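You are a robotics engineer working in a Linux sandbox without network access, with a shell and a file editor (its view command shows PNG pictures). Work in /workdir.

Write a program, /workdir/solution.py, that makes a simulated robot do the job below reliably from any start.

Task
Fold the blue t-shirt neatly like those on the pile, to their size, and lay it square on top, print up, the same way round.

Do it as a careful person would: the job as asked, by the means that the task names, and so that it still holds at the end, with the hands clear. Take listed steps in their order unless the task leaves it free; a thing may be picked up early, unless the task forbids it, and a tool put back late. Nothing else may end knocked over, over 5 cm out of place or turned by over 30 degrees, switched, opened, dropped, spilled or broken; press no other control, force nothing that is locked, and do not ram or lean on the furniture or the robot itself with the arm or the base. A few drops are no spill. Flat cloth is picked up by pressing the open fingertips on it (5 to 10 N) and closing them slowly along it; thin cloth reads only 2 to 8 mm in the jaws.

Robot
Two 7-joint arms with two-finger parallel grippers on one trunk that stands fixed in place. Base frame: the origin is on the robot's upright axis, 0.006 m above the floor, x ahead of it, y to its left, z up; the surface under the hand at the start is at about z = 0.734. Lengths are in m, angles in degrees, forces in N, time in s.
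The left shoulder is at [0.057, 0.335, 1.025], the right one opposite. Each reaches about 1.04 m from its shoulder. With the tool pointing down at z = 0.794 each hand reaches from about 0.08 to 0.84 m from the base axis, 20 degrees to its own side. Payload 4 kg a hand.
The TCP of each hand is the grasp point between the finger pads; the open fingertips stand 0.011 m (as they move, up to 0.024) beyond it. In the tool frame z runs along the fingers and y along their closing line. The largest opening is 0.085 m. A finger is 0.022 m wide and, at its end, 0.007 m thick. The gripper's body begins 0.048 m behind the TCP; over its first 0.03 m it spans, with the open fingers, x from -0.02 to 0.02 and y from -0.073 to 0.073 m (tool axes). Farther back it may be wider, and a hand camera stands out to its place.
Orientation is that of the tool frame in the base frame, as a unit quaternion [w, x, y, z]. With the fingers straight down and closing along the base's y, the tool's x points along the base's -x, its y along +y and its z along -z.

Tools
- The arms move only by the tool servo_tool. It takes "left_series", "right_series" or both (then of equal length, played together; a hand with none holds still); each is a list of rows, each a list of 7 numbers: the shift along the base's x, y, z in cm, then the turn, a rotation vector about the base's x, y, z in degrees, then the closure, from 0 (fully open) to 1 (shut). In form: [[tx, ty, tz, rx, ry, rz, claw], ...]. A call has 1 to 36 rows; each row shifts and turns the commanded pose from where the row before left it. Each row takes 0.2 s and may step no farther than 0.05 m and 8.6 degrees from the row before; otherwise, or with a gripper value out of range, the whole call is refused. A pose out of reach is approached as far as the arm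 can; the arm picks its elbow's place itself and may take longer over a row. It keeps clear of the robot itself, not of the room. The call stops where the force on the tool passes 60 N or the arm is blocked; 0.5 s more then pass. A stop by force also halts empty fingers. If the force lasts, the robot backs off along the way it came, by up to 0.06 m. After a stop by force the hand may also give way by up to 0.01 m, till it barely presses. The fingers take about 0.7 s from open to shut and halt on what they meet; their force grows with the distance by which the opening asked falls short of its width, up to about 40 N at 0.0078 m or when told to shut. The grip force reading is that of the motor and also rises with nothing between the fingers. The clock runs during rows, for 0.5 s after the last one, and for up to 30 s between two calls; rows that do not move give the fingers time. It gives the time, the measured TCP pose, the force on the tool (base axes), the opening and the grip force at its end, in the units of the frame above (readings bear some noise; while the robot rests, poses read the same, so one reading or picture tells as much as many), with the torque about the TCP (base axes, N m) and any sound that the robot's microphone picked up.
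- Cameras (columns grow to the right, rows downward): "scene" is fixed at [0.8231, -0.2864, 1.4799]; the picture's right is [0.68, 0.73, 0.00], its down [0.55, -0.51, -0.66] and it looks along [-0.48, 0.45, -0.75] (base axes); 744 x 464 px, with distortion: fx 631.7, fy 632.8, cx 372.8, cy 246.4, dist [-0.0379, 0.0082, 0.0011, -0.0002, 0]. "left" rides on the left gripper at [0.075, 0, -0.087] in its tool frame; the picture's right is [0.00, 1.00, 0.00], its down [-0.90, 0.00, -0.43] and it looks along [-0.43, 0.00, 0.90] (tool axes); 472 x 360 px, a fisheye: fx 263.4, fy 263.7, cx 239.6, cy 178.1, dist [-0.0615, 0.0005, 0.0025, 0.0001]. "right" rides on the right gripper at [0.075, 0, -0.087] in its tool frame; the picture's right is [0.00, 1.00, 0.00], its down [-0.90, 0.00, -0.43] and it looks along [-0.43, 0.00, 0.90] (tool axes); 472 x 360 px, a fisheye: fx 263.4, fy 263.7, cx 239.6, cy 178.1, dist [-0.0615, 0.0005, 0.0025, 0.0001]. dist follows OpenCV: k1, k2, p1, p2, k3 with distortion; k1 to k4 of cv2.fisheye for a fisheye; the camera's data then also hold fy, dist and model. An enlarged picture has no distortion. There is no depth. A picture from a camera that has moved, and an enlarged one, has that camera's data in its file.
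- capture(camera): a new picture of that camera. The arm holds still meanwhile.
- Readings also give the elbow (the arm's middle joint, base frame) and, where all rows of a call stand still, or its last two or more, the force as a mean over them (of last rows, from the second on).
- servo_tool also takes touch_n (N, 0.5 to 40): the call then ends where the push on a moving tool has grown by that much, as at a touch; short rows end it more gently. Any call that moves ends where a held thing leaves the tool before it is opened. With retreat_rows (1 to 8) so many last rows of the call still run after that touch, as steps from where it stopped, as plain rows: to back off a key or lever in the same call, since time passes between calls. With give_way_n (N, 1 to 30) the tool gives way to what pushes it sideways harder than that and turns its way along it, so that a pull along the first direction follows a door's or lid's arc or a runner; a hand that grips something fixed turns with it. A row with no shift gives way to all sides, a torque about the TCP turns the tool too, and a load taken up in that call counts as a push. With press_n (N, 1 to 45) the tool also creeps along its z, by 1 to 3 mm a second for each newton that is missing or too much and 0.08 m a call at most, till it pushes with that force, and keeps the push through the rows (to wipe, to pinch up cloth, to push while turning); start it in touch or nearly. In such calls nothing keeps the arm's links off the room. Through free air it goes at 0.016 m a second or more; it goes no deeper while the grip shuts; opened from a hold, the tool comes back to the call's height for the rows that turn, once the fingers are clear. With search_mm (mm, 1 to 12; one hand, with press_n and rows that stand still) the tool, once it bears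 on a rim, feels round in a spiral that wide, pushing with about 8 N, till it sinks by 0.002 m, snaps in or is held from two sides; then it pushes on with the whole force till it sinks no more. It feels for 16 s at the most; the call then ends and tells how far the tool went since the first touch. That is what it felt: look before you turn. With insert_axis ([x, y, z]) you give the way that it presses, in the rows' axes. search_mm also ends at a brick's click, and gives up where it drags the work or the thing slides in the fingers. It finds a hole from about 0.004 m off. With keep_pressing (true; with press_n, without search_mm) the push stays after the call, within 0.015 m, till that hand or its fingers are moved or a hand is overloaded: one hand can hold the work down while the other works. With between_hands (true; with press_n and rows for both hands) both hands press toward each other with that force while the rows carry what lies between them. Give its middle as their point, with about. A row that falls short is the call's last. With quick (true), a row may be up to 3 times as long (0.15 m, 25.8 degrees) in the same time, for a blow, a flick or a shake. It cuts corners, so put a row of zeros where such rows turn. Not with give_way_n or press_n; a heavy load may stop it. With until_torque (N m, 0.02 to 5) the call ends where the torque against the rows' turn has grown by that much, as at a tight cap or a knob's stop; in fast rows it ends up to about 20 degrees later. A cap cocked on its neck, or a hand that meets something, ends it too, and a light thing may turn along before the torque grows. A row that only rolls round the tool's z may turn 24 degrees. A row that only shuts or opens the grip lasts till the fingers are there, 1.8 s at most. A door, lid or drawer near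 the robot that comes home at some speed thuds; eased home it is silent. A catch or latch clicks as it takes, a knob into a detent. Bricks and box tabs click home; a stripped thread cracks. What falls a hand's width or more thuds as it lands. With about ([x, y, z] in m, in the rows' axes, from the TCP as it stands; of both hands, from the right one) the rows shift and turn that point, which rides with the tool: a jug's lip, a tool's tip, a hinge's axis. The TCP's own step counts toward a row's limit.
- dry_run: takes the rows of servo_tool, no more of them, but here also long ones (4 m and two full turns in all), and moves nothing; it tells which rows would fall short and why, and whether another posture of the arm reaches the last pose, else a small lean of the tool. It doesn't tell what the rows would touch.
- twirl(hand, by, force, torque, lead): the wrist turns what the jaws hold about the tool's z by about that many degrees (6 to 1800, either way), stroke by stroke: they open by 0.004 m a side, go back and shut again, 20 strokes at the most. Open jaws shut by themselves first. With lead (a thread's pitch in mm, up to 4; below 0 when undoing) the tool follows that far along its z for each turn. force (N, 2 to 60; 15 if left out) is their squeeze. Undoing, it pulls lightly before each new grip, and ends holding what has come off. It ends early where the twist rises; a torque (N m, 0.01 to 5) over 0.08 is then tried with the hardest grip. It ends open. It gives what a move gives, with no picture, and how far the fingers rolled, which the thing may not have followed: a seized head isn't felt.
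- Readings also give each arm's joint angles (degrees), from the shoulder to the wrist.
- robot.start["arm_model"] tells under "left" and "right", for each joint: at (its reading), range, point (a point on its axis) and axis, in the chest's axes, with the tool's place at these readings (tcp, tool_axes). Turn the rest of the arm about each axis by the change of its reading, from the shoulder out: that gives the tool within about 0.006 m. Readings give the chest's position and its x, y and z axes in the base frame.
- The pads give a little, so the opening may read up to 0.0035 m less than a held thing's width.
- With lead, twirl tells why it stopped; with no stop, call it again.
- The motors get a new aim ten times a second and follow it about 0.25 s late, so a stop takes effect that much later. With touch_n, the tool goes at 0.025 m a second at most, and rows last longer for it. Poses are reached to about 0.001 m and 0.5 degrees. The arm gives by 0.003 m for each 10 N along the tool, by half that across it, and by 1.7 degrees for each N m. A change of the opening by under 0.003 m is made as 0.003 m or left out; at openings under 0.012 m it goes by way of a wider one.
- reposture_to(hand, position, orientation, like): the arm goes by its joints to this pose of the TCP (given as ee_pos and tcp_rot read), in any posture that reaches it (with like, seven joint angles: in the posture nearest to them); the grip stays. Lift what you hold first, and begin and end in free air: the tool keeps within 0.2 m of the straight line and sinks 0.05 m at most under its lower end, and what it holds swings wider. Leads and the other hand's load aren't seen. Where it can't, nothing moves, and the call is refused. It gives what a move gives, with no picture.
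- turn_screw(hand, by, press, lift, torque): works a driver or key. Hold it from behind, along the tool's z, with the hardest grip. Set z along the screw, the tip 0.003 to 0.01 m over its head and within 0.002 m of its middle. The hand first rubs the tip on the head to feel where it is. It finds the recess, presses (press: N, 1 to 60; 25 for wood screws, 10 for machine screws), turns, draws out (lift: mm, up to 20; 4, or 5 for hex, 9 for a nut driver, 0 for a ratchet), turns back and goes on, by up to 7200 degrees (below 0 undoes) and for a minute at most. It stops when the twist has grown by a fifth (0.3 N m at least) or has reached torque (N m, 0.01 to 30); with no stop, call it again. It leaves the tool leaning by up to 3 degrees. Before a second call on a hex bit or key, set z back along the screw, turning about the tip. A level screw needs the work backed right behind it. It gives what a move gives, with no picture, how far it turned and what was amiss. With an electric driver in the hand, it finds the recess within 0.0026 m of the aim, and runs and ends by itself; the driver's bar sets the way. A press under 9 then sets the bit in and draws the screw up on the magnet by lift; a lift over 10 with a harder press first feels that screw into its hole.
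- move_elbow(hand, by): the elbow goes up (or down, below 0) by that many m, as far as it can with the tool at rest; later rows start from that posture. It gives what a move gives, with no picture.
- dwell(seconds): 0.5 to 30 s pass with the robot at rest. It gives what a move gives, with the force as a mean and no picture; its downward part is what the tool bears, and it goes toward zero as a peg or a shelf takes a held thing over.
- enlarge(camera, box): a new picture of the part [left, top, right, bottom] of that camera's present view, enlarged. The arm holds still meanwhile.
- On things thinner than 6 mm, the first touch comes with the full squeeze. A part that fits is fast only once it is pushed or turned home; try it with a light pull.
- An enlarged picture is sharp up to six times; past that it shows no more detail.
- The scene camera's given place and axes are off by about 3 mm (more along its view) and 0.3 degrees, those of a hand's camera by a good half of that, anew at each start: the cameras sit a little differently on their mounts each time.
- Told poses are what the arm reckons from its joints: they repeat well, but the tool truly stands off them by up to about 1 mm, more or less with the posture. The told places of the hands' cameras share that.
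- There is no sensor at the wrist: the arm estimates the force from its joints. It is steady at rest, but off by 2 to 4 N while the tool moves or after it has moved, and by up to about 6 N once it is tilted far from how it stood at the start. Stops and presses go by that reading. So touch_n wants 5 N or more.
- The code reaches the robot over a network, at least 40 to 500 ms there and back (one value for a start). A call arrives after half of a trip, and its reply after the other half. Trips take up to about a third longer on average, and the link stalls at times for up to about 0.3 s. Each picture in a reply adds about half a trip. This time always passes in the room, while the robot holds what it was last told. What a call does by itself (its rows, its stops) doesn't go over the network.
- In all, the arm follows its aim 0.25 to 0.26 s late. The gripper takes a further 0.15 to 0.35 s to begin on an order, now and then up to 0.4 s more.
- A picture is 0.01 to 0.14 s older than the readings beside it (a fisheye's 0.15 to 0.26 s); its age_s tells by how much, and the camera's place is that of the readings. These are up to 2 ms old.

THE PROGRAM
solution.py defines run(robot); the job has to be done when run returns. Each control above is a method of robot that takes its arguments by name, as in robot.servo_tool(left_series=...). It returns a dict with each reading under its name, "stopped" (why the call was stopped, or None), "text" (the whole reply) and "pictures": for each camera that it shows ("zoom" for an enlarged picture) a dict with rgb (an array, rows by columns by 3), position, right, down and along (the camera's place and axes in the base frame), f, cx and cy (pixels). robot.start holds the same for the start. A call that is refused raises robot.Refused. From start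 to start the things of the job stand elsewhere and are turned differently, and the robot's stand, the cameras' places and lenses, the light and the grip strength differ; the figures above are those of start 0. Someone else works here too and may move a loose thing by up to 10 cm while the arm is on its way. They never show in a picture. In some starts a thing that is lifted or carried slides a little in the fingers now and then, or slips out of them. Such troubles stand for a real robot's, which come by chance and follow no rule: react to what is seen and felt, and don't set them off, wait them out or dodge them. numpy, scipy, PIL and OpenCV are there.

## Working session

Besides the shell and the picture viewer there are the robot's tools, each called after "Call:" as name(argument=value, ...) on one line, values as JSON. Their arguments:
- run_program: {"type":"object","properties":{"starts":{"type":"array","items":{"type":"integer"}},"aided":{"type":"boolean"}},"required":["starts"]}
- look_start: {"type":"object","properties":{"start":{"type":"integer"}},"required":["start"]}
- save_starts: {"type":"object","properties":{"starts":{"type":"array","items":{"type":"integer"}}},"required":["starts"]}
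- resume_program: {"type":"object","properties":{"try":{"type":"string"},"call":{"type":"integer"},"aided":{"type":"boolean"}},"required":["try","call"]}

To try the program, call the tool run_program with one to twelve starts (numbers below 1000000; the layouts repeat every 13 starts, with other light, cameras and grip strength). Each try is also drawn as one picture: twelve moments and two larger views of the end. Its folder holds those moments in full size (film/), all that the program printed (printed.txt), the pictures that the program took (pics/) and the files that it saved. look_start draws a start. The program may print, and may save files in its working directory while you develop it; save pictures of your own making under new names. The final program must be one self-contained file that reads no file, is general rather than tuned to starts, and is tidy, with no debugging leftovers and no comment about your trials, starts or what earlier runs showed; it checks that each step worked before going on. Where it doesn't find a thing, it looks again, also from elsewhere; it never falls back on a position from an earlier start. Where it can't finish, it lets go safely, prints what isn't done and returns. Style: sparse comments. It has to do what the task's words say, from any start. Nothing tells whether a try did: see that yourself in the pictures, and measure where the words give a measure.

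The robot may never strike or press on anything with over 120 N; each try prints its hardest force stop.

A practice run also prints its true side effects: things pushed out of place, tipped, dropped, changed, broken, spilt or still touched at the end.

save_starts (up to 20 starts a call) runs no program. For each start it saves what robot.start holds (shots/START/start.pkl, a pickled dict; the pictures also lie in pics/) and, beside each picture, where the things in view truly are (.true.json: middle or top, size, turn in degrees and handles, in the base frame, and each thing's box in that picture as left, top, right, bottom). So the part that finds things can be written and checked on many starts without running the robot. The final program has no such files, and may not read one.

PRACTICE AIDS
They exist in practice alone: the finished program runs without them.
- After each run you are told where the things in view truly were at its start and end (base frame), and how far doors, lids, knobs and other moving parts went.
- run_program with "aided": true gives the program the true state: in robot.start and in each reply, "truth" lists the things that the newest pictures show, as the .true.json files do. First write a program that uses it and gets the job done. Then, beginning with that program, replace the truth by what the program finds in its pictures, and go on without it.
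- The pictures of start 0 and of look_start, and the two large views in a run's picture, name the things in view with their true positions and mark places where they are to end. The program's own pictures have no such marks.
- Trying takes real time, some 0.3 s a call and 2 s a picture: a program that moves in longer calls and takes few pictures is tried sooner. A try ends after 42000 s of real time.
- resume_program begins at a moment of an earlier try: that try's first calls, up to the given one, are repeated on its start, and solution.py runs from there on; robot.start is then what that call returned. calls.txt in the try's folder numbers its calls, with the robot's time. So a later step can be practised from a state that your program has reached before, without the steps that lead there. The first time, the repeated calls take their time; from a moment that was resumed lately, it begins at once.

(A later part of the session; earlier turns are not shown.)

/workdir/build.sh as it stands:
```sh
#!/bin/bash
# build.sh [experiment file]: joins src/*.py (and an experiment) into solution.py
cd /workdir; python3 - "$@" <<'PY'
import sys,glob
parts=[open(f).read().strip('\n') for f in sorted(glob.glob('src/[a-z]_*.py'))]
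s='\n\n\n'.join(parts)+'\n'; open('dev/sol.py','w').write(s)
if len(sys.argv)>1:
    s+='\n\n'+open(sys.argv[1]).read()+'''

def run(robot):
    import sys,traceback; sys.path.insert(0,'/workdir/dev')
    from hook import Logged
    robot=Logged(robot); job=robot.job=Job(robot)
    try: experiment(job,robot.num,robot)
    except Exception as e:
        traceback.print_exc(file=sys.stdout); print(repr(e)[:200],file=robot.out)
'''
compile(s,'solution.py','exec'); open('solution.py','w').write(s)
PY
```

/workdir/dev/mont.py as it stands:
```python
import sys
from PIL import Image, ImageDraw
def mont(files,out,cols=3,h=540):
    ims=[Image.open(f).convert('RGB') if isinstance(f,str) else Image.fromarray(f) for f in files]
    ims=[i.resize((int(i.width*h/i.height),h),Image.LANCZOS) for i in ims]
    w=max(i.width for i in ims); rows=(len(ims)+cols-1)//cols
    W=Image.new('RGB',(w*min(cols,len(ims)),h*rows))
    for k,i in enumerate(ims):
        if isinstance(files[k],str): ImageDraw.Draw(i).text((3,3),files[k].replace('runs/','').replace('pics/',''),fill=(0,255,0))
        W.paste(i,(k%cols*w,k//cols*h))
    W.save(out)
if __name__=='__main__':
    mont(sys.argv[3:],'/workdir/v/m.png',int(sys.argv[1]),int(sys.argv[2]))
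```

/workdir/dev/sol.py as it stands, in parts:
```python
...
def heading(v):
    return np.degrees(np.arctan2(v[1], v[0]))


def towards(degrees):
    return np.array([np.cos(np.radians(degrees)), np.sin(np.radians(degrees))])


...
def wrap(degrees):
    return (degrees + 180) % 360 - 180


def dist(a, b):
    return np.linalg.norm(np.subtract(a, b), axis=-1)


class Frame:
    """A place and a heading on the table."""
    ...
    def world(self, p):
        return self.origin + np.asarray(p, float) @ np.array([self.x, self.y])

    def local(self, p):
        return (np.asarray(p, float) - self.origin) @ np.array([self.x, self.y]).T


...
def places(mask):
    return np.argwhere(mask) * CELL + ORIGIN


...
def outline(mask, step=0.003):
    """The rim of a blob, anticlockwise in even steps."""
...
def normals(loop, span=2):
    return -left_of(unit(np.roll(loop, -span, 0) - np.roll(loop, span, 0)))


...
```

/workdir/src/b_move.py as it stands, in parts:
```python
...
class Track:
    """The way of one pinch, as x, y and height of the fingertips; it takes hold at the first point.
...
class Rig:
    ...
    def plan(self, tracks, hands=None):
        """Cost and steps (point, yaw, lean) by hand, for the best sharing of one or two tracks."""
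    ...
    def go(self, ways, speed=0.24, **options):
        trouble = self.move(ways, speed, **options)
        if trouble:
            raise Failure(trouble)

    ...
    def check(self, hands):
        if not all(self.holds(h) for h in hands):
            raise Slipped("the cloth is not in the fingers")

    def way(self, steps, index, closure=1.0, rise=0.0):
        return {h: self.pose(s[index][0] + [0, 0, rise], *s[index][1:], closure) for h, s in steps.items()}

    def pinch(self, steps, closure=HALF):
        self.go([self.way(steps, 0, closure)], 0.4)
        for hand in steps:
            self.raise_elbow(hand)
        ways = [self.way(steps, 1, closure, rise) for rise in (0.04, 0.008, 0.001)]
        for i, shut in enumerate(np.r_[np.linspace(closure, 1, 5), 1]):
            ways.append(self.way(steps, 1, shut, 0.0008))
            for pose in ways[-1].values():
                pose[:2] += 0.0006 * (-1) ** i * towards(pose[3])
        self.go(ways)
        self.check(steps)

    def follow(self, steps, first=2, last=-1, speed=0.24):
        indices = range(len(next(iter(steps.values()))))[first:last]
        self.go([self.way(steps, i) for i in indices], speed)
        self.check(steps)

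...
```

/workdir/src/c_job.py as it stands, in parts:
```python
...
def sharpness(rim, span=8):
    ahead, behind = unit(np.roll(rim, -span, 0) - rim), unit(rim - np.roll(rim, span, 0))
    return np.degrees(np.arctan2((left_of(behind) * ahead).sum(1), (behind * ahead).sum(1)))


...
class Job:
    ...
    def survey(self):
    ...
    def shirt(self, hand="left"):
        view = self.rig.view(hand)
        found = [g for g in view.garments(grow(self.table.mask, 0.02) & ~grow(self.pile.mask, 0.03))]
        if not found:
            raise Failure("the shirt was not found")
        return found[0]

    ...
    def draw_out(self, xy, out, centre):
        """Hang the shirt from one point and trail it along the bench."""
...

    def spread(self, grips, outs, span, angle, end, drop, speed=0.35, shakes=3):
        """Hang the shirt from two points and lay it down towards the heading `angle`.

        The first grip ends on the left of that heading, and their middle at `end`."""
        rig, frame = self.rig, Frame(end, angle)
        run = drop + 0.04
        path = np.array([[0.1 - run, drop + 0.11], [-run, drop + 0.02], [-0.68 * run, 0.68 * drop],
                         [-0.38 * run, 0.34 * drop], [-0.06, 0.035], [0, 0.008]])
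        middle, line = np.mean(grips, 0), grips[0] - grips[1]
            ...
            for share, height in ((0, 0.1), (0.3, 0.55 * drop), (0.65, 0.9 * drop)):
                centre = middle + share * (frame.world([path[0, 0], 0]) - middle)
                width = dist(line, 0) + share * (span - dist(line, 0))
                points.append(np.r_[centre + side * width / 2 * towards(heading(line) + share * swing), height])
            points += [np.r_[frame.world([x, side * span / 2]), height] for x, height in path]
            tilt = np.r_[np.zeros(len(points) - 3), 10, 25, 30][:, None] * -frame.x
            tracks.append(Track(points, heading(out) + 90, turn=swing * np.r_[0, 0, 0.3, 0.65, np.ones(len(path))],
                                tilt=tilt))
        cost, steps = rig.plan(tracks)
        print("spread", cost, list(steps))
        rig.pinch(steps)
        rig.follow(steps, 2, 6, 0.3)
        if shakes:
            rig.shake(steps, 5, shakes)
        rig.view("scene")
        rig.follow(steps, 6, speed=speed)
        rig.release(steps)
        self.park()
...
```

Call:
run_program(starts=[0,1,2,3,4,5,6,7,8,9,10,11], aided=true)

```text
start 0: the program ran to its end; ended at 210 s after 73 calls; force stops 0; side effects: none; picture: runs/009_start0/film.png
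truly, at the start (base frame, m): blue t-shirt middle [0.675, 0.111, 0.76], its own corners (two of the hem, then the upper outer ends) [[0.691, 0.1, 0.735], [0.672, 0.165, 0.735], [0.66, 0.205, 0.739], [0.721, 0.024, 0.735]], the middle of its top edge [0.703, 0.223, 0.735], 24% lying open; folded blue t-shirt middle [0.559, -0.164, 0.765], turned -96.0 degrees; folded blue t-shirt middle [0.569, -0.164, 0.744], turned -99.0 degrees
truly, at the end (base frame, m): blue t-shirt middle [0.666, 0.337, 0.748], its own corners (two of the hem, then the upper outer ends) [[0.896, 0.343, 0.736], [0.72, 0.172, 0.762], [0.592, 0.309, 0.756], [0.635, 0.393, 0.735]], the middle of its top edge [0.488, 0.364, 0.737], 44% lying open; folded blue t-shirt middle [0.569, -0.164, 0.744], turned -99.0 degrees; folded blue t-shirt middle [0.559, -0.164, 0.765], turned -96.0 degrees
Slipped('the cloth is not in the fingers')

start 1: the program ran to its end; ended at 144 s after 58 calls; force stops 0; side effects: none; picture: runs/009_start1/film.png
truly, at the start (base frame, m): blue t-shirt middle [0.441, -0.018, 0.773], its own corners (two of the hem, then the upper outer ends) [[0.459, -0.025, 0.749], [0.426, 0.033, 0.749], [0.405, 0.069, 0.753], [0.506, -0.093, 0.748]], the middle of its top edge [0.443, 0.097, 0.749], 24% lying open; folded blue t-shirt middle [0.444, -0.384, 0.779], turned -92.0 degrees; folded blue t-shirt middle [0.455, -0.381, 0.758], turned -95.0 degrees
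truly, at the end (base frame, m): blue t-shirt middle [0.601, 0.05, 0.757], its own corners (two of the hem, then the upper outer ends) [[0.827, 0.095, 0.764], [0.787, -0.001, 0.756], [0.504, 0.085, 0.758], [0.541, 0.147, 0.751]], the middle of its top edge [0.399, 0.061, 0.751], 54% lying open; folded blue t-shirt middle [0.455, -0.381, 0.758], turned -95.0 degrees; folded blue t-shirt middle [0.444, -0.384, 0.779], turned -92.0 degrees
Slipped('the cloth is not in the fingers')

start 2: the program ran to its end; ended at 154 s after 53 calls; force stops 0; side effects: shop shirt is still touched; picture: runs/009_start2/film.png
truly, at the start (base frame, m): blue t-shirt middle [0.603, -0.016, 0.765], its own corners (two of the hem, then the upper outer ends) [[0.618, -0.027, 0.74], [0.603, 0.038, 0.74], [0.593, 0.079, 0.744], [0.644, -0.106, 0.74]], the middle of its top edge [0.637, 0.094, 0.741], 24% lying open; folded blue t-shirt middle [0.52, -0.366, 0.77], turned -96.0 degrees; folded blue t-shirt middle [0.53, -0.364, 0.749], turned -99.0 degrees
truly, at the end (base frame, m): blue t-shirt middle [0.645, 0.075, 0.75], its own corners (two of the hem, then the upper outer ends) [[0.771, 0.156, 0.766], [0.727, -0.065, 0.754], [0.537, 0.136, 0.773], [0.641, 0.174, 0.74]], the middle of its top edge [0.451, 0.109, 0.75], 42% lying open
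Slipped('the cloth is not in the fingers')

start 3: the program ran to its end; ended at 136 s after 51 calls; force stops 0; side effects: shop shirt is still touched; picture: runs/009_start3/film.png
truly, at the start (base frame, m): blue t-shirt middle [0.636, 0.013, 0.772], its own corners (two of the hem, then the upper outer ends) [[0.654, 0.005, 0.747], [0.624, 0.065, 0.747], [0.604, 0.102, 0.751], [0.697, -0.065, 0.747]], the middle of its top edge [0.644, 0.128, 0.747], 24% lying open; folded blue t-shirt middle [0.563, -0.295, 0.777], turned -69.0 degrees; folded blue t-shirt middle [0.57, -0.291, 0.756], turned -71.0 degrees
truly, at the end (base frame, m): blue t-shirt middle [0.666, 0.167, 0.755], its own corners (two of the hem, then the upper outer ends) [[0.901, 0.259, 0.749], [0.843, 0.09, 0.764], [0.565, 0.227, 0.763], [0.64, 0.223, 0.747]], the middle of its top edge [0.47, 0.202, 0.748], 47% lying open
Slipped('the cloth is not in the fingers')

start 4: the program ran to its end; ended at 138 s after 51 calls; force stops 0; side effects: shop shirt is still touched; picture: runs/009_start4/film.png
truly, at the start (base frame, m): blue t-shirt middle [0.605, 0.076, 0.769], its own corners (two of the hem, then the upper outer ends) [[0.622, 0.07, 0.745], [0.587, 0.126, 0.745], [0.565, 0.162, 0.749], [0.672, 0.004, 0.745]], the middle of its top edge [0.602, 0.191, 0.745], 24% lying open; folded blue t-shirt middle [0.579, -0.268, 0.775], turned -117.0 degrees; folded blue t-shirt middle [0.588, -0.265, 0.754], turned -119.0 degrees
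truly, at the end (base frame, m): blue t-shirt middle [0.617, 0.197, 0.753], its own corners (two of the hem, then the upper outer ends) [[0.745, 0.272, 0.775], [0.782, 0.048, 0.752], [0.499, 0.239, 0.764], [0.526, 0.33, 0.751]], the middle of its top edge [0.427, 0.222, 0.747], 49% lying open
Slipped('the cloth is not in the fingers')

start 5: the program ran to its end; ended at 131 s after 51 calls; force stops 0; side effects: shop shirt is still touched; picture: runs/009_start5/film.png
truly, at the start (base frame, m): blue t-shirt middle [0.525, 0.005, 0.766], its own corners (two of the hem, then the upper outer ends) [[0.542, -0.004, 0.741], [0.516, 0.058, 0.741], [0.5, 0.097, 0.745], [0.581, -0.077, 0.741]], the middle of its top edge [0.541, 0.119, 0.741], 24% lying open; folded blue t-shirt middle [0.418, -0.421, 0.771], turned -87.0 degrees; folded blue t-shirt middle [0.431, -0.411, 0.75], turned -90.0 degrees
truly, at the end (base frame, m): blue t-shirt middle [0.609, 0.043, 0.748], its own corners (two of the hem, then the upper outer ends) [[0.79, 0.126, 0.782], [0.778, -0.024, 0.761], [0.51, 0.118, 0.758], [0.566, 0.137, 0.741]], the middle of its top edge [0.418, 0.07, 0.745], 52% lying open
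Slipped('the cloth is not in the fingers')

start 6: the program ran to its end; ended at 160 s after 59 calls; force stops 0; side effects: shop shirt is still touched; picture: runs/009_start6/film.png
truly, at the start (base frame, m): blue t-shirt middle [0.589, -0.128, 0.765], its own corners (two of the hem, then the upper outer ends) [[0.602, -0.142, 0.741], [0.598, -0.075, 0.741], [0.595, -0.033, 0.745], [0.614, -0.223, 0.74]], the middle of its top edge [0.641, -0.025, 0.741], 24% lying open; folded blue t-shirt middle [0.52, -0.376, 0.771], turned -87.0 degrees; folded blue t-shirt middle [0.532, -0.367, 0.75], turned -90.0 degrees
truly, at the end (base frame, m): blue t-shirt middle [0.627, 0.084, 0.75], its own corners (two of the hem, then the upper outer ends) [[0.869, 0.057, 0.741], [0.786, -0.026, 0.753], [0.474, 0.021, 0.77], [0.619, 0.154, 0.741]], the middle of its top edge [0.467, 0.145, 0.74], 48% lying open; folded blue t-shirt middle [0.532, -0.367, 0.75], turned -90.0 degrees; folded blue t-shirt middle [0.52, -0.376, 0.771], turned -87.0 degrees
Slipped('the cloth is not in the fingers')

start 7: the program ran to its end; ended at 205 s after 73 calls; force stops 0; side effects: none; picture: runs/009_start7/film.png
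truly, at the start (base frame, m): blue t-shirt middle [0.629, 0.029, 0.763], its own corners (two of the hem, then the upper outer ends) [[0.642, 0.015, 0.739], [0.638, 0.082, 0.739], [0.634, 0.124, 0.743], [0.656, -0.066, 0.738]], the middle of its top edge [0.68, 0.132, 0.739], 24% lying open; folded blue t-shirt middle [0.611, -0.261, 0.769], turned -114.0 degrees; folded blue t-shirt middle [0.621, -0.258, 0.748], turned -117.0 degrees
truly, at the end (base frame, m): blue t-shirt middle [0.764, 0.252, 0.75], its own corners (two of the hem, then the upper outer ends) [[0.912, 0.298, 0.768], [0.835, 0.091, 0.758], [0.628, 0.27, 0.767], [0.764, 0.274, 0.739]], the middle of its top edge [0.599, 0.264, 0.743], 39% lying open; folded blue t-shirt middle [0.611, -0.261, 0.769], turned -114.0 degrees; folded blue t-shirt middle [0.621, -0.258, 0.748], turned -117.0 degrees
Slipped('the cloth is not in the fingers')

start 8: the program ran to its end; ended at 195 s after 67 calls; force stops 0; side effects: none; picture: runs/009_start8/film.png
truly, at the start (base frame, m): blue t-shirt middle [0.67, 0.009, 0.76], its own corners (two of the hem, then the upper outer ends) [[0.686, -0.001, 0.736], [0.664, 0.063, 0.736], [0.65, 0.102, 0.74], [0.72, -0.076, 0.735]], the middle of its top edge [0.693, 0.122, 0.736], 24% lying open; folded blue t-shirt middle [0.663, -0.336, 0.766], turned -80.0 degrees; folded blue t-shirt middle [0.674, -0.324, 0.744], turned -82.0 degrees
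truly, at the end (base frame, m): blue t-shirt middle [0.693, 0.086, 0.744], its own corners (two of the hem, then the upper outer ends) [[0.837, 0.21, 0.741], [0.824, 0.032, 0.776], [0.534, -0.011, 0.752], [0.678, 0.191, 0.749]], the middle of its top edge [0.508, 0.109, 0.736], 53% lying open
Slipped('the cloth is not in the fingers')

start 9: the program ran to its end; ended at 89 s after 33 calls; force stops 0; side effects: shop shirt is still touched; picture: runs/009_start9/film.png
truly, at the start (base frame, m): blue t-shirt middle [0.622, 0.173, 0.77], its own corners (two of the hem, then the upper outer ends) [[0.641, 0.175, 0.745], [0.583, 0.21, 0.745], [0.547, 0.231, 0.749], [0.715, 0.14, 0.745]], the middle of its top edge [0.567, 0.273, 0.745], 24% lying open; folded blue t-shirt middle [0.616, -0.202, 0.775], turned -84.0 degrees; folded blue t-shirt middle [0.625, -0.198, 0.754], turned -86.0 degrees
truly, at the end (base frame, m): blue t-shirt middle [0.645, 0.183, 0.752], its own corners (two of the hem, then the upper outer ends) [[0.545, 0.447, 0.761], [0.452, 0.193, 0.746], [0.654, 0.024, 0.765], [0.553, 0.124, 0.747]], the middle of its top edge [0.783, 0.071, 0.754], 55% lying open; folded blue t-shirt middle [0.625, -0.198, 0.754], turned -86.0 degrees; folded blue t-shirt middle [0.616, -0.202, 0.775], turned -84.0 degrees
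Slipped('the cloth is not in the fingers')

start 10: the program ran to its end; ended at 84 s after 31 calls; force stops 0; side effects: shop shirt is still touched; picture: runs/009_start10/film.png
truly, at the start (base frame, m): blue t-shirt middle [0.626, -0.236, 0.773], its own corners (two of the hem, then the upper outer ends) [[0.644, -0.235, 0.749], [0.59, -0.197, 0.749], [0.555, -0.173, 0.753], [0.716, -0.276, 0.749]], the middle of its top edge [0.578, -0.132, 0.749], 24% lying open
truly, at the end (base frame, m): blue t-shirt middle [0.662, -0.011, 0.754], its own corners (two of the hem, then the upper outer ends) [[0.641, 0.259, 0.762], [0.48, 0.065, 0.749], [0.645, -0.205, 0.75], [0.532, -0.058, 0.755]], the middle of its top edge [0.764, -0.162, 0.764], 59% lying open; red ink jar middle [0.611, 0.639, 0.768], turned -87.0 degrees; green ink jar middle [0.541, 0.636, 0.768], turned -87.0 degrees; blue ink jar middle [0.471, 0.633, 0.768], turned -87.0 degrees
Slipped('the cloth is not in the fingers')

start 11: the program ran to its end; ended at 143 s after 55 calls; force stops 0; side effects: shop shirt is still touched; picture: runs/009_start11/film.png
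truly, at the start (base frame, m): blue t-shirt middle [0.622, -0.132, 0.757], its own corners (two of the hem, then the upper outer ends) [[0.639, -0.139, 0.732], [0.605, -0.081, 0.732], [0.583, -0.045, 0.736], [0.688, -0.205, 0.732]], the middle of its top edge [0.621, -0.017, 0.732], 24% lying open; folded blue t-shirt middle [0.56, -0.452, 0.762], turned -71.0 degrees; folded blue t-shirt middle [0.568, -0.447, 0.741], turned -73.0 degrees
truly, at the end (base frame, m): blue t-shirt middle [0.62, 0.04, 0.74], its own corners (two of the hem, then the upper outer ends) [[0.855, 0.041, 0.742], [0.809, -0.075, 0.76], [0.478, 0.043, 0.754], [0.566, 0.143, 0.732]], the middle of its top edge [0.425, 0.069, 0.733], 57% lying open
Slipped('the cloth is not in the fingers')
```

```bash
cd /workdir; cat > dev/grips.py <<'E'
# grips.py RUN : widths after each pinch and at the end of the carry
import sys,glob,re
for d in sorted(glob.glob(f'/workdir/runs/{sys.argv[1]}_start*'),key=lambda d:int(d.split('start')[1])):
    out=[]; L=[l for l in open(d+'/log.txt') if l[0]=='#' and ' t=' in l and 'reposture' not in l]
    for a,b in zip(L,L[1:]+['# x']):
        na,nb=a.split()[1].split('/')[-1],b.split()[1].split('/')[-1]; w='+'.join(f'{x}/{g}' for x,g in re.findall(r'w(-?[\d.]+) g(\d+)',a))
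        if na=='pinch' and nb!='pinch': out.append(' | '+w)
        if na=='follow' and nb not in('follow','shake'): out.append('>'+'+'.join(re.findall(r'w(-?[\d.]+)',a)))
    print(d.split('start')[1],''.join(out))
E
python3 dev/grips.py 009
H=0.3 python3 dev/top.py 5 380 $(for k in 5 6; do for i in 0 1 2 3 4 5 6 7 8 11; do ls runs/009_start$i/caps/*left.png | sed -n ${k}p; done; done) 
```

```text
0  | 4.1/12>4.1 | 4.9/4+4.1/40>4.3+4.1 | 4.3/11+4.3/4>3.5+2.4 | 4.9/34>4.9 | 2.7/39>2.7 | 6.5/9>5.7 | 1.9/39>1.9 | 0.0/28+0.0/32
1  | 4.3/4>4.3 | 5.9/5+4.9/6>3.2+4.9 | 4.3/7+4.1/5>4.3+4.1 | 1.9/25+2.7/25>1.9+2.7 | 4.1/2+4.9/7>4.1+4.3 | 0.0/20+0.0/20
2  | 4.0/16>3.6 | 3.6/40+4.8/10>3.6+4.8 | 4.0/40+2.9/40>4.0+2.9 | 3.2/4+2.3/11>3.6+2.3 | 0.0/32+0.0/32
3  | 3.6/26>3.6 | 3.1/26+5.6/5>3.1+5.6 | 3.9/26+3.9/4>3.9+3.9 | 2.5/10+2.5/26>2.5+2.5 | 4.5/5+0.0/20
4  | 3.7/39>3.7 | 4.4/9+4.4/9>4.4+4.4 | 3.7/39+3.1/4>3.7+2.0 | 2.4/38+3.7/39>2.4+3.7 | 0.0/32+6.8/12
5  | 4.0/29>4.0 | 4.4/4+4.8/9>4.4+4.8 | 3.6/28+5.2/3>3.6+3.2 | 3.6/8+3.2/29>3.6+3.2 | 0.0/22+4.8/5
6  | 3.6/44>3.2 | 4.0/11+5.1/12>3.6+4.7 | 3.6/14+3.2/4>3.6+3.2 | 4.4/8+1.5/44>4.0+1.1 | 2.5/44+4.4/44>2.1+4.4 | 2.9/10+0.0/35
7  | 4.1/20>3.6 | 4.1/45+4.1/45>4.1+4.1 | 3.6/45+2.0/44>3.6+2.0 | 4.1/9>4.1 | 2.4/44>2.4 | 3.6/45>3.2 | 4.1/45>3.6 | 0.0/36+0.0/34
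8  | 4.0/15>4.0 | 4.0/13+4.0/15>3.6+4.0 | 4.0/9+3.2/39>4.0+3.2 | 9.6/4>4.0 | 4.4/2>2.8 | 5.2/40>4.8 | 0.0/30
9  | 5.3/4>4.7 | 4.0/12+4.5/8>3.5+4.5 | 4.5/15+0.0/20
10  | 3.6/33>3.6 | 4.0/7+4.0/11>4.0+4.0 | 4.0/33+0.0/27
11  | 5.3/3>4.8 | 3.6/3+4.8/14>3.6+4.8 | 3.6/6+2.5/21>3.6+2.5 | 3.1/15+3.6/8>3.1+3.6 | 3.6/7+2.8/9>3.6+2.5 | 0.0/17+2.0/20
```

View /workdir/v/m.png

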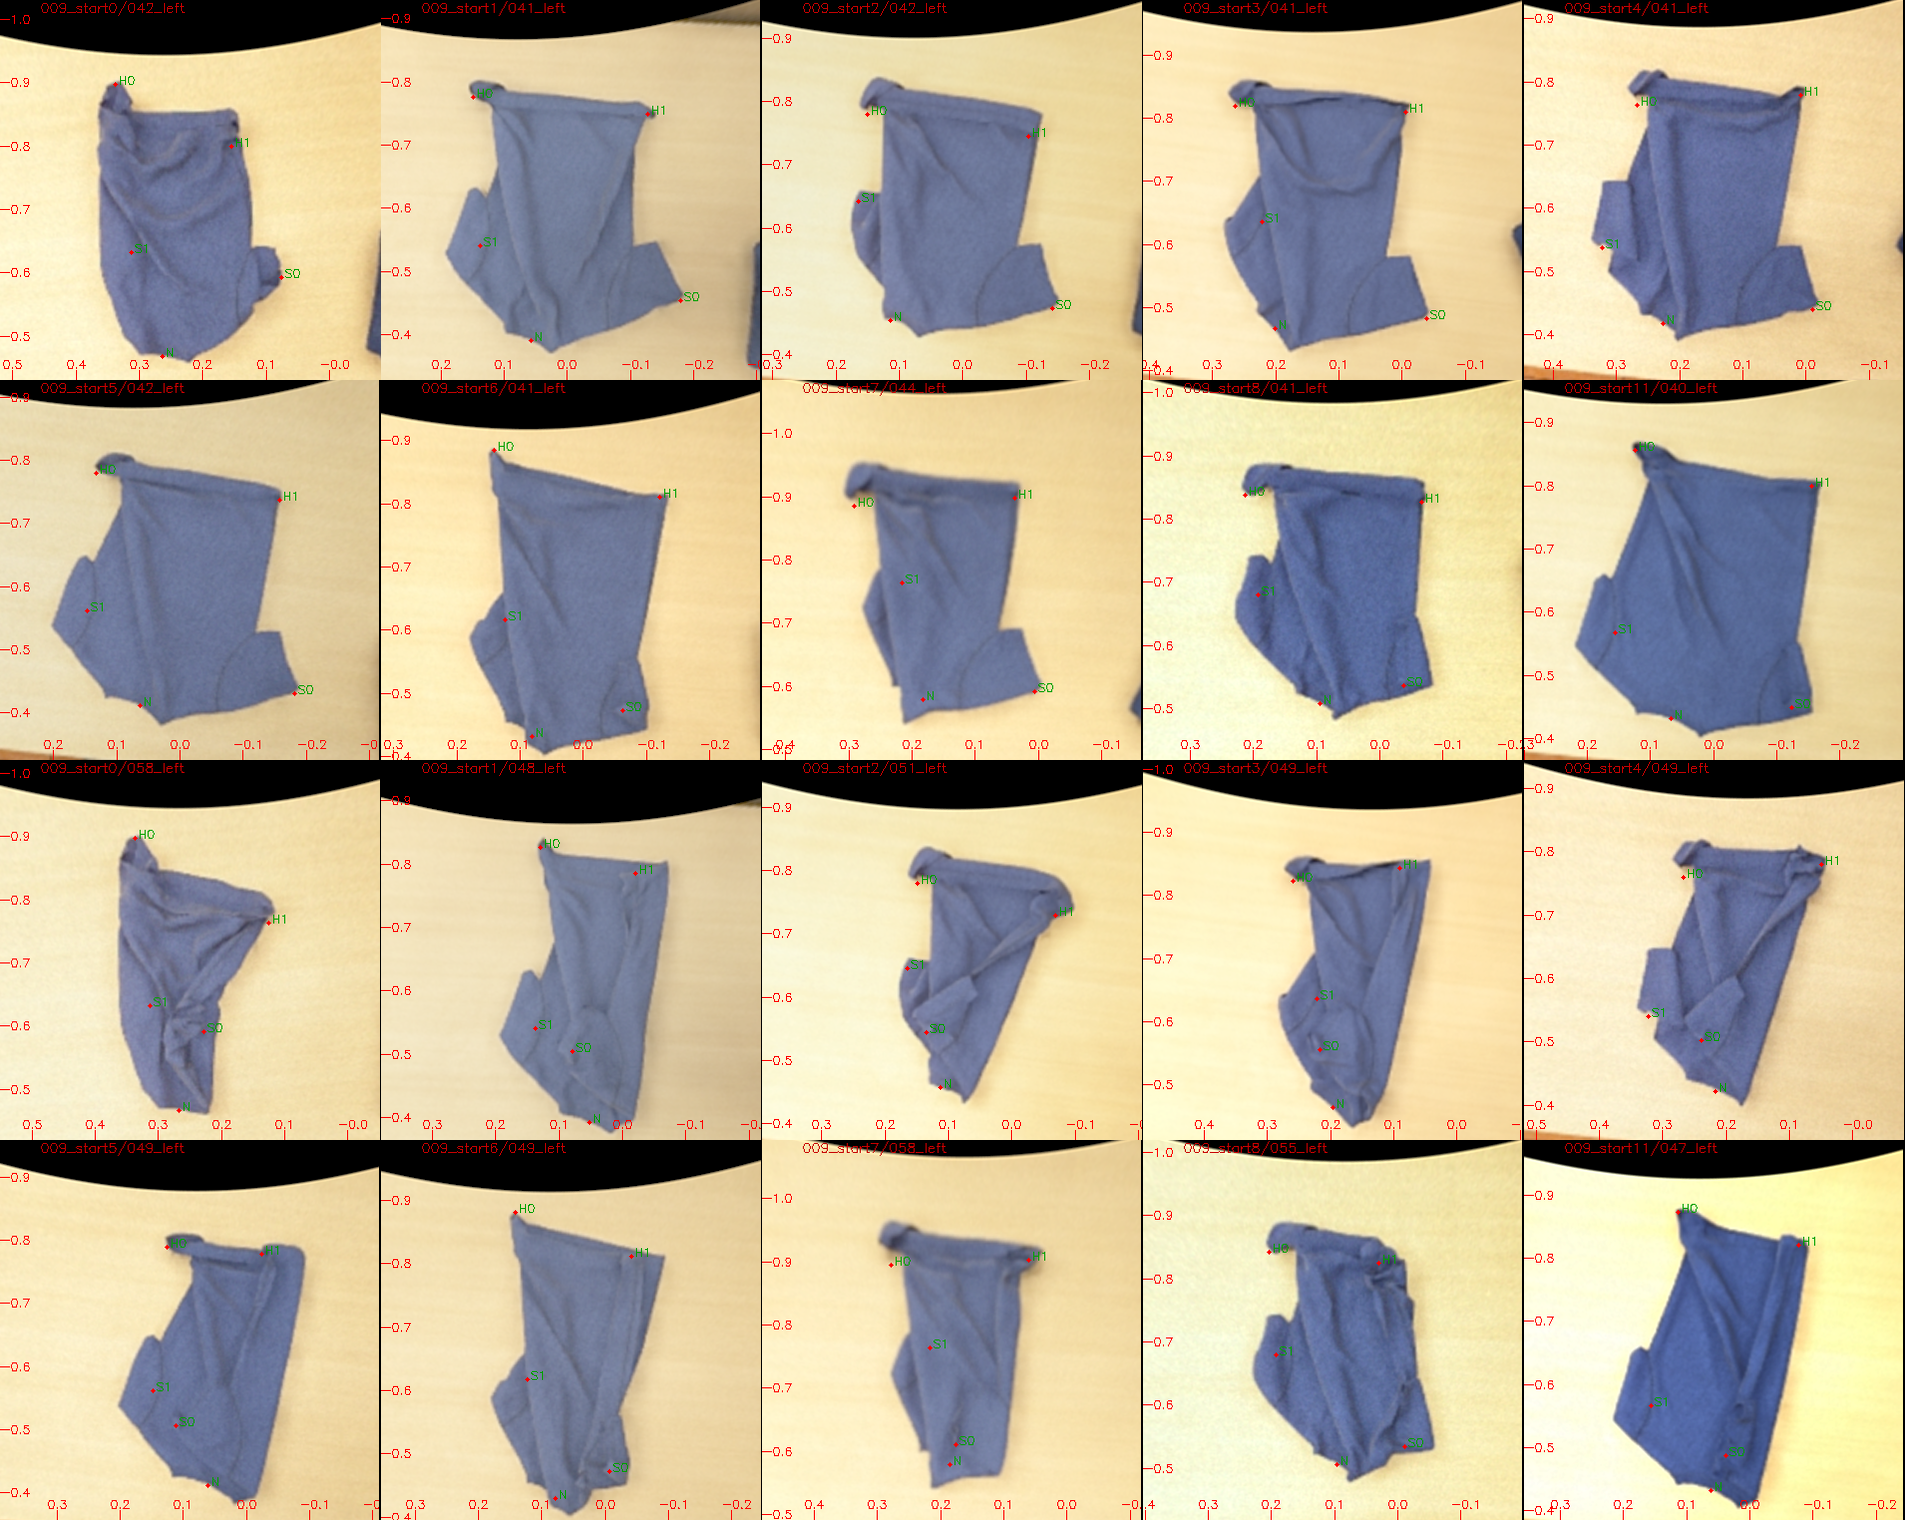

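```bash
cd /workdir && python3 dev/mont.py 3 400 $(for i in 1 2 4 5 7 11; do ls runs/009_start$i/caps/*scene.png | sed -n 2p; done); cp v/m.png v/n.png; H=0.3 python3 dev/top.py 6 310 $(for i in 0 1 2 3 4 5 6 7 8 9 10 11; do ls runs/009_start$i/caps/*left.png | sed -n 4p; done); for i in 9 10; do grep '^#' runs/009_start$i/log.txt | tail -1; grep -A1 '^#10' runs/009_start$i/log.txt | tail -1; done
```

```text
#33 unfold/spread/pinch t=88.8 real=573 L[0.557 0.435 0.771] F[0 1 1] w4.5 g15 R[0.465 0.184 0.773] F[1 1 0] w0.0 g20 e-0.04 
0.7444999999999999 [0.58  0.204]
#31 unfold/spread/pinch t=83.6 real=549 L[0.65  0.248 0.776] F[-2  0  1] w4.0 g33 R[0.491 0.051 0.775] F[ 2 -1 -1] w0.0 g27 e-0.11 
0.7481 [0.618 0.001]
```

View /workdir/v/n.png

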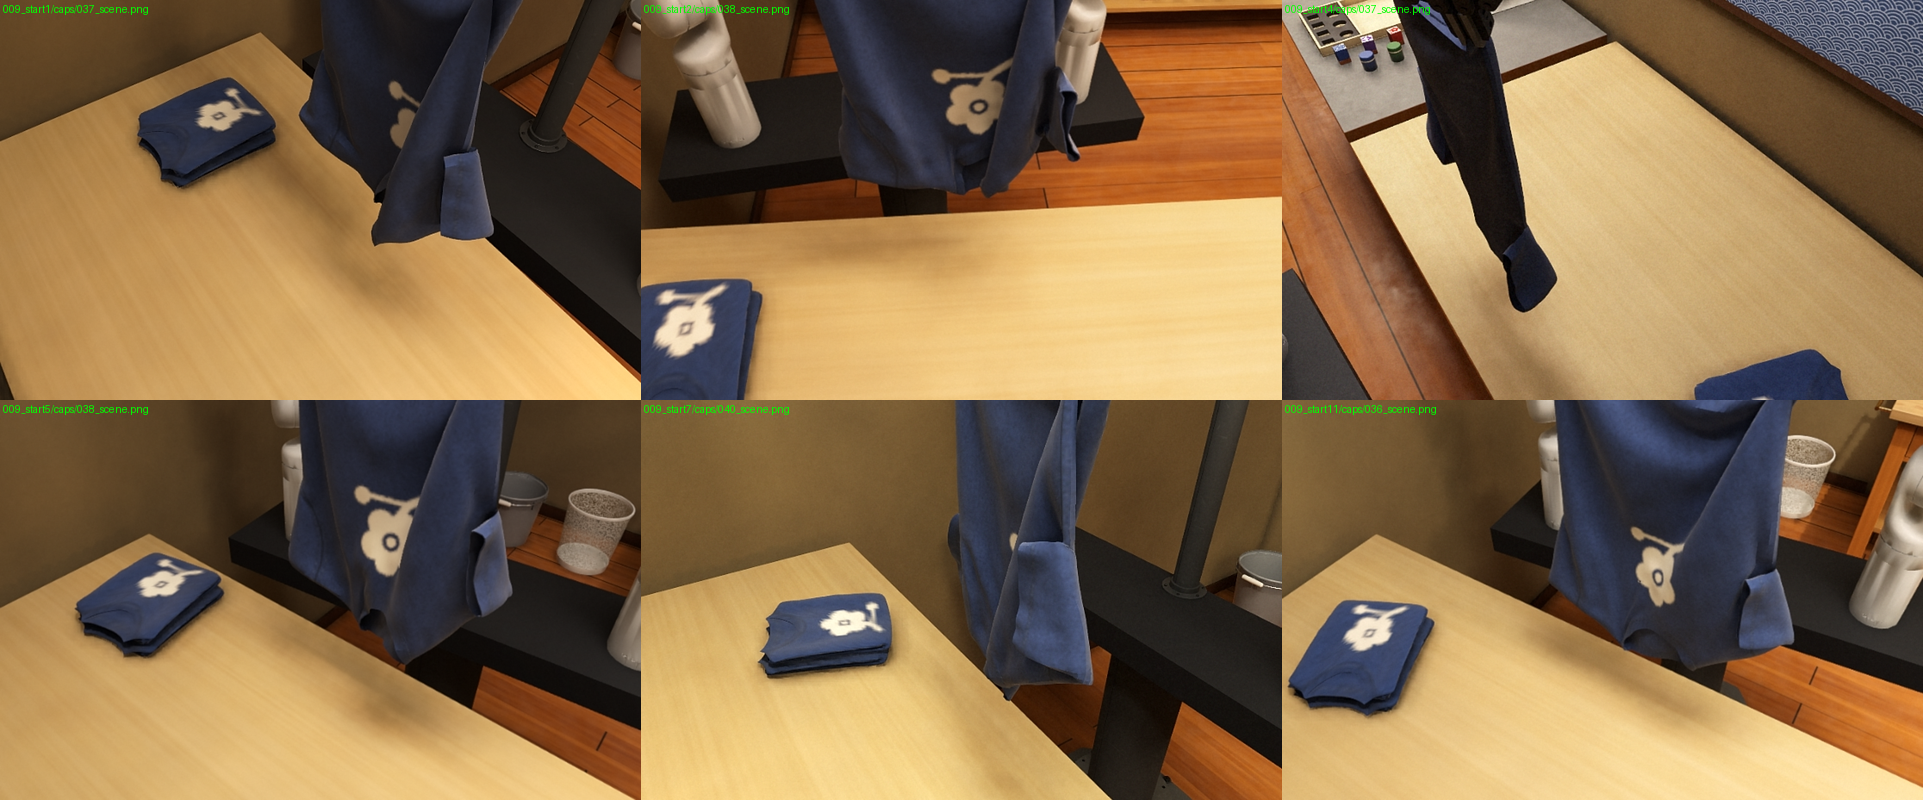

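View /workdir/v/m.png

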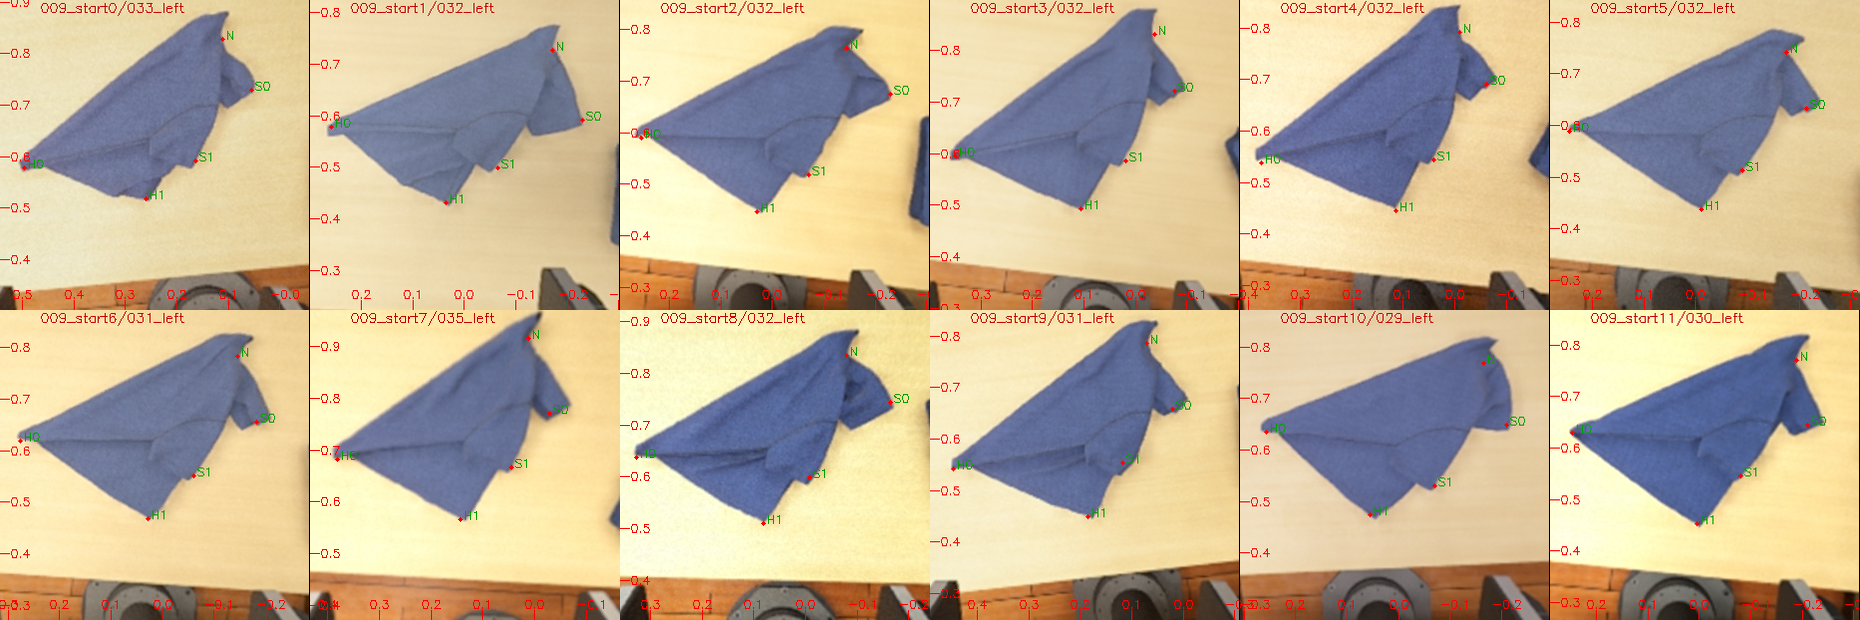

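```bash
cd /workdir && python3 - <<'E'
s=open('src/b_move.py').read()
a=s.index("        ways = [self.way(steps, 1, closure, rise)"); b=s.index("    def follow(")
s=s[:a]+'''        self.go([self.way(steps, 1, closure, rise) for rise in (0.04, 0.008, 0.001)])
        try:
            self.go([{h: self.aim[h] for h in steps}] * 4, press_n=6, insert_axis=[0, 0, -1])
        except self.robot.Refused:
            for h in steps:
                self.go([{h: self.aim[h]}] * 4, press_n=6)
        level = self.way(steps, 1, closure)
        offsets = {h: min(self.aim[h][2] - level[h][2], 0.006) for h in steps}
        print("offsets", np.round([1000 * o for o in offsets.values()], 1), [round(dist(level[h][4:6], 0)) for h in steps])
        ways = []
        for i, shut in enumerate(np.r_[np.linspace(closure, 1, 5), 1]):
            ways.append(self.way(steps, 1, shut))
            for hand, pose in ways[-1].items():
                pose[:3] += np.r_[0.0006 * (-1) ** i * towards(pose[3]), offsets[hand] - 0.001]
        self.go(ways)
        self.check(steps)

'''+s[b:]
open('src/b_move.py','w').write(s)
s=open('src/c_job.py').read()
a=s.index("    def spread("); b=s.index("        cost, steps = rig.plan(tracks)\n        print(\"spread\"")
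s=s[:a]+'''    def spread(self, grips, facings, ends, angle, drop, speed=0.35, shakes=3, spare=15, across=0):
        """Hang the shirt from two points and lay it down towards the heading `angle`."""
        rig, frame = self.rig, Frame(np.mean(ends, 0), angle)
        run = drop + 0.04
        path = np.array([[0.1 - run, drop + 0.11, 90], [-run, drop + 0.02, 90], [-0.68 * run, 0.68 * drop, 75],
                         [-0.38 * run, 0.34 * drop, 55], [-0.05, 0.04, 15], [0, 0.008, 0]])
        middle, line, aim = np.mean(grips, 0), grips[0] - grips[1], frame.local(ends)
        swing = wrap(heading(frame.y * aim[0, 1]) - heading(line))
        tracks = []
        for side, grip, facing, (ahead, aside) in zip((1, -1), grips, facings, aim):
            points = [np.r_[grip, 0]]
            for share, height in ((0, 0.1), (0.3, 0.55 * drop), (0.65, 0.9 * drop)):
                centre = middle + share * (frame.world([path[0, 0], 0]) - middle)
                half = (1 - share) * dist(line, 0) / 2 + share * abs(aside)
                points.append(np.r_[centre + side * half * towards(heading(line) + share * swing), height + share * ahead])
            for x, height, slope in path:
                x, height = np.array([x, height]) + ahead * towards(slope)
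                points.append(np.r_[frame.world([x, aside]), height])
            tilt = np.r_[np.zeros(len(points) - 3), 10, 25, 30][:, None] * -frame.x
            turn = (swing + wrap(angle - facing - swing)) * np.r_[0, 0, 0.3, 0.65, np.ones(len(path))]
            tracks.append(Track(points, facing + across, spare, turn, tilt))
'''+s[b:]
open('src/c_job.py','w').write(s)
E
cat > dev/common.py <<'E'
def keys(robot):
    t=[t for t in robot.truth if 'neck' in t][0]; return np.array(t['own_corners']+[t['neck']])[:,:2]
def diagonal(job,robot):
    bench=job.bench; fake='fake' in vars(robot)
    mask=job.shirt(); rim,centre=outline(mask),places(mask).mean(0)
    i=np.argmax(sharpness(rim,4)+sharpness(rim)+600*dist(rim,centre)); out=normals(rim,8)[i]
    job.draw_out(rim[i]-0.016*out,out,centre)
    rim=outline(job.shirt()); N=normals(rim,8); S=0.0003*sharpness(rim)
    ij=list(np.unravel_index(np.argmax(dist(rim[:,None],rim[None])+S+S[:,None]),(len(rim),)*2)); ij.sort(key=lambda i:-rim[i,1])
    g=rim[ij]-0.016*N[ij]
    if fake: g=bench.world([[-0.1,0.21],[-0.03,-0.24]])
    D=Frame(bench.world([0.11,0.03]),DANG); w=dist(*g)/2+0.008
    job.spread(g,[heading(g[0]-g[1])-90]*2,D.world([[0,w],[0,-w]]),D.angle,0.28,spare=40)
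    return D
E
cat > dev/e3.py <<'E'
def experiment(job,n,robot):
    global DANG
    v=n//13%4 if n>12 else n%4; fake='fake' in vars(robot)
    DANG=25 if v==3 else -10
    job.survey(); print(job.rig.z,job.bench.origin); B=job.bench
    D=diagonal(job,robot)
    rim=outline(job.shirt()); S=sharpness(rim); K=keys(robot); N=normals(rim,4); L=len(rim)
    I=[np.argmax(S-3000*dist(rim,k)) for k in K[:4]]
    P=lambda k,s,d: rim[(I[k]+int(s/0.003))%L]-d*N[(I[k]+int(s/0.003))%L]
    if fake:
        K=D.world([[0,0.23],[-0.235,0.085],[-0.15,-0.24],[-0.18,-0.04]]); P=lambda k,s,d:K[k]
    lat=heading(K[1]-K[0]); up0=lat+90; up1=up0-62
    if v==0: job.spread([P(1,0.02,0.008),P(2,0.005,0.014)],[lat+180]*2,B.world([[0.145,0.19],[0.215,-0.12]]),B.angle,0.41)
    if v==1: job.spread([P(1,0.02,0.008),P(2,0.07,0.01)],[lat+180]*2,B.world([[0.145,0.19],[0.175,-0.16]]),B.angle,0.39)
    if v==2: job.spread([P(3,0.03,0.008),P(2,0.03,0.008)],[up1,up0+180],B.world([[-0.11,0.2],[-0.11,-0.2]]),B.angle+180,0.35)
    if v==3: job.spread([P(0,0.06,0.004),P(1,-0.02,0.006)],[up0]*2,B.world([[0.2,0.1],[0.2,-0.135]]),B.angle,0.44)
    job.shirt(); job.shirt('right')
E
sed -i "s|s+='\\\\n\\\\n'+open(sys.argv\[1\]).read()|s+='\\\\n\\\\n'+open('dev/common.py').read()+open(sys.argv[1]).read()|" build.sh; ./build.sh dev/e3.py && python3 dev/mock.py | cut -c1-130 | grep  'LIM\|CLO\|Err\|==\|spread [0-9]\{3\}\|spread [4-9][0-9]'
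```

```text
spread 52.85547890093433 ['left', 'right']
== 0 [0.61 0.27] 82 -0.4 0.18 2
spread 69.55876804111807 ['left', 'right']
== 1 [0.55 0.02] 82 -0.4 0.093 2
== 2 [0.58 0.03] 80 -0.4 0.069 2
spread 57.56722916939721 ['left', 'right']
== 3 [0.61 0.14] 81 -0.4 0.09 2
spread 43.281897757163016 ['left', 'right']
== 4 [0.57 0.17] 81 -0.4 0.133 2
spread 59.76562560940833 ['left', 'right']
== 5 [0.56 0.  ] 81 -0.4 0.09 2
== 6 [0.59 0.03] 81 -0.4 0.07 2
spread 48.92893556674185 ['left', 'right']
== 7 [0.7  0.16] 82 -0.4 0.099 2
== 8 [0.64 0.08] 82 -0.4 0.11 2
spread 59.60732922463189 ['left', 'right']
== 9 [0.58 0.2 ] 81 -0.4 0.133 2
== 10 [0.62 0.  ] 81 -0.4 0.06 2
spread 59.63796412401805 ['left', 'right']
== 11 [0.6 0. ] 80 -0.4 0.066 2
```

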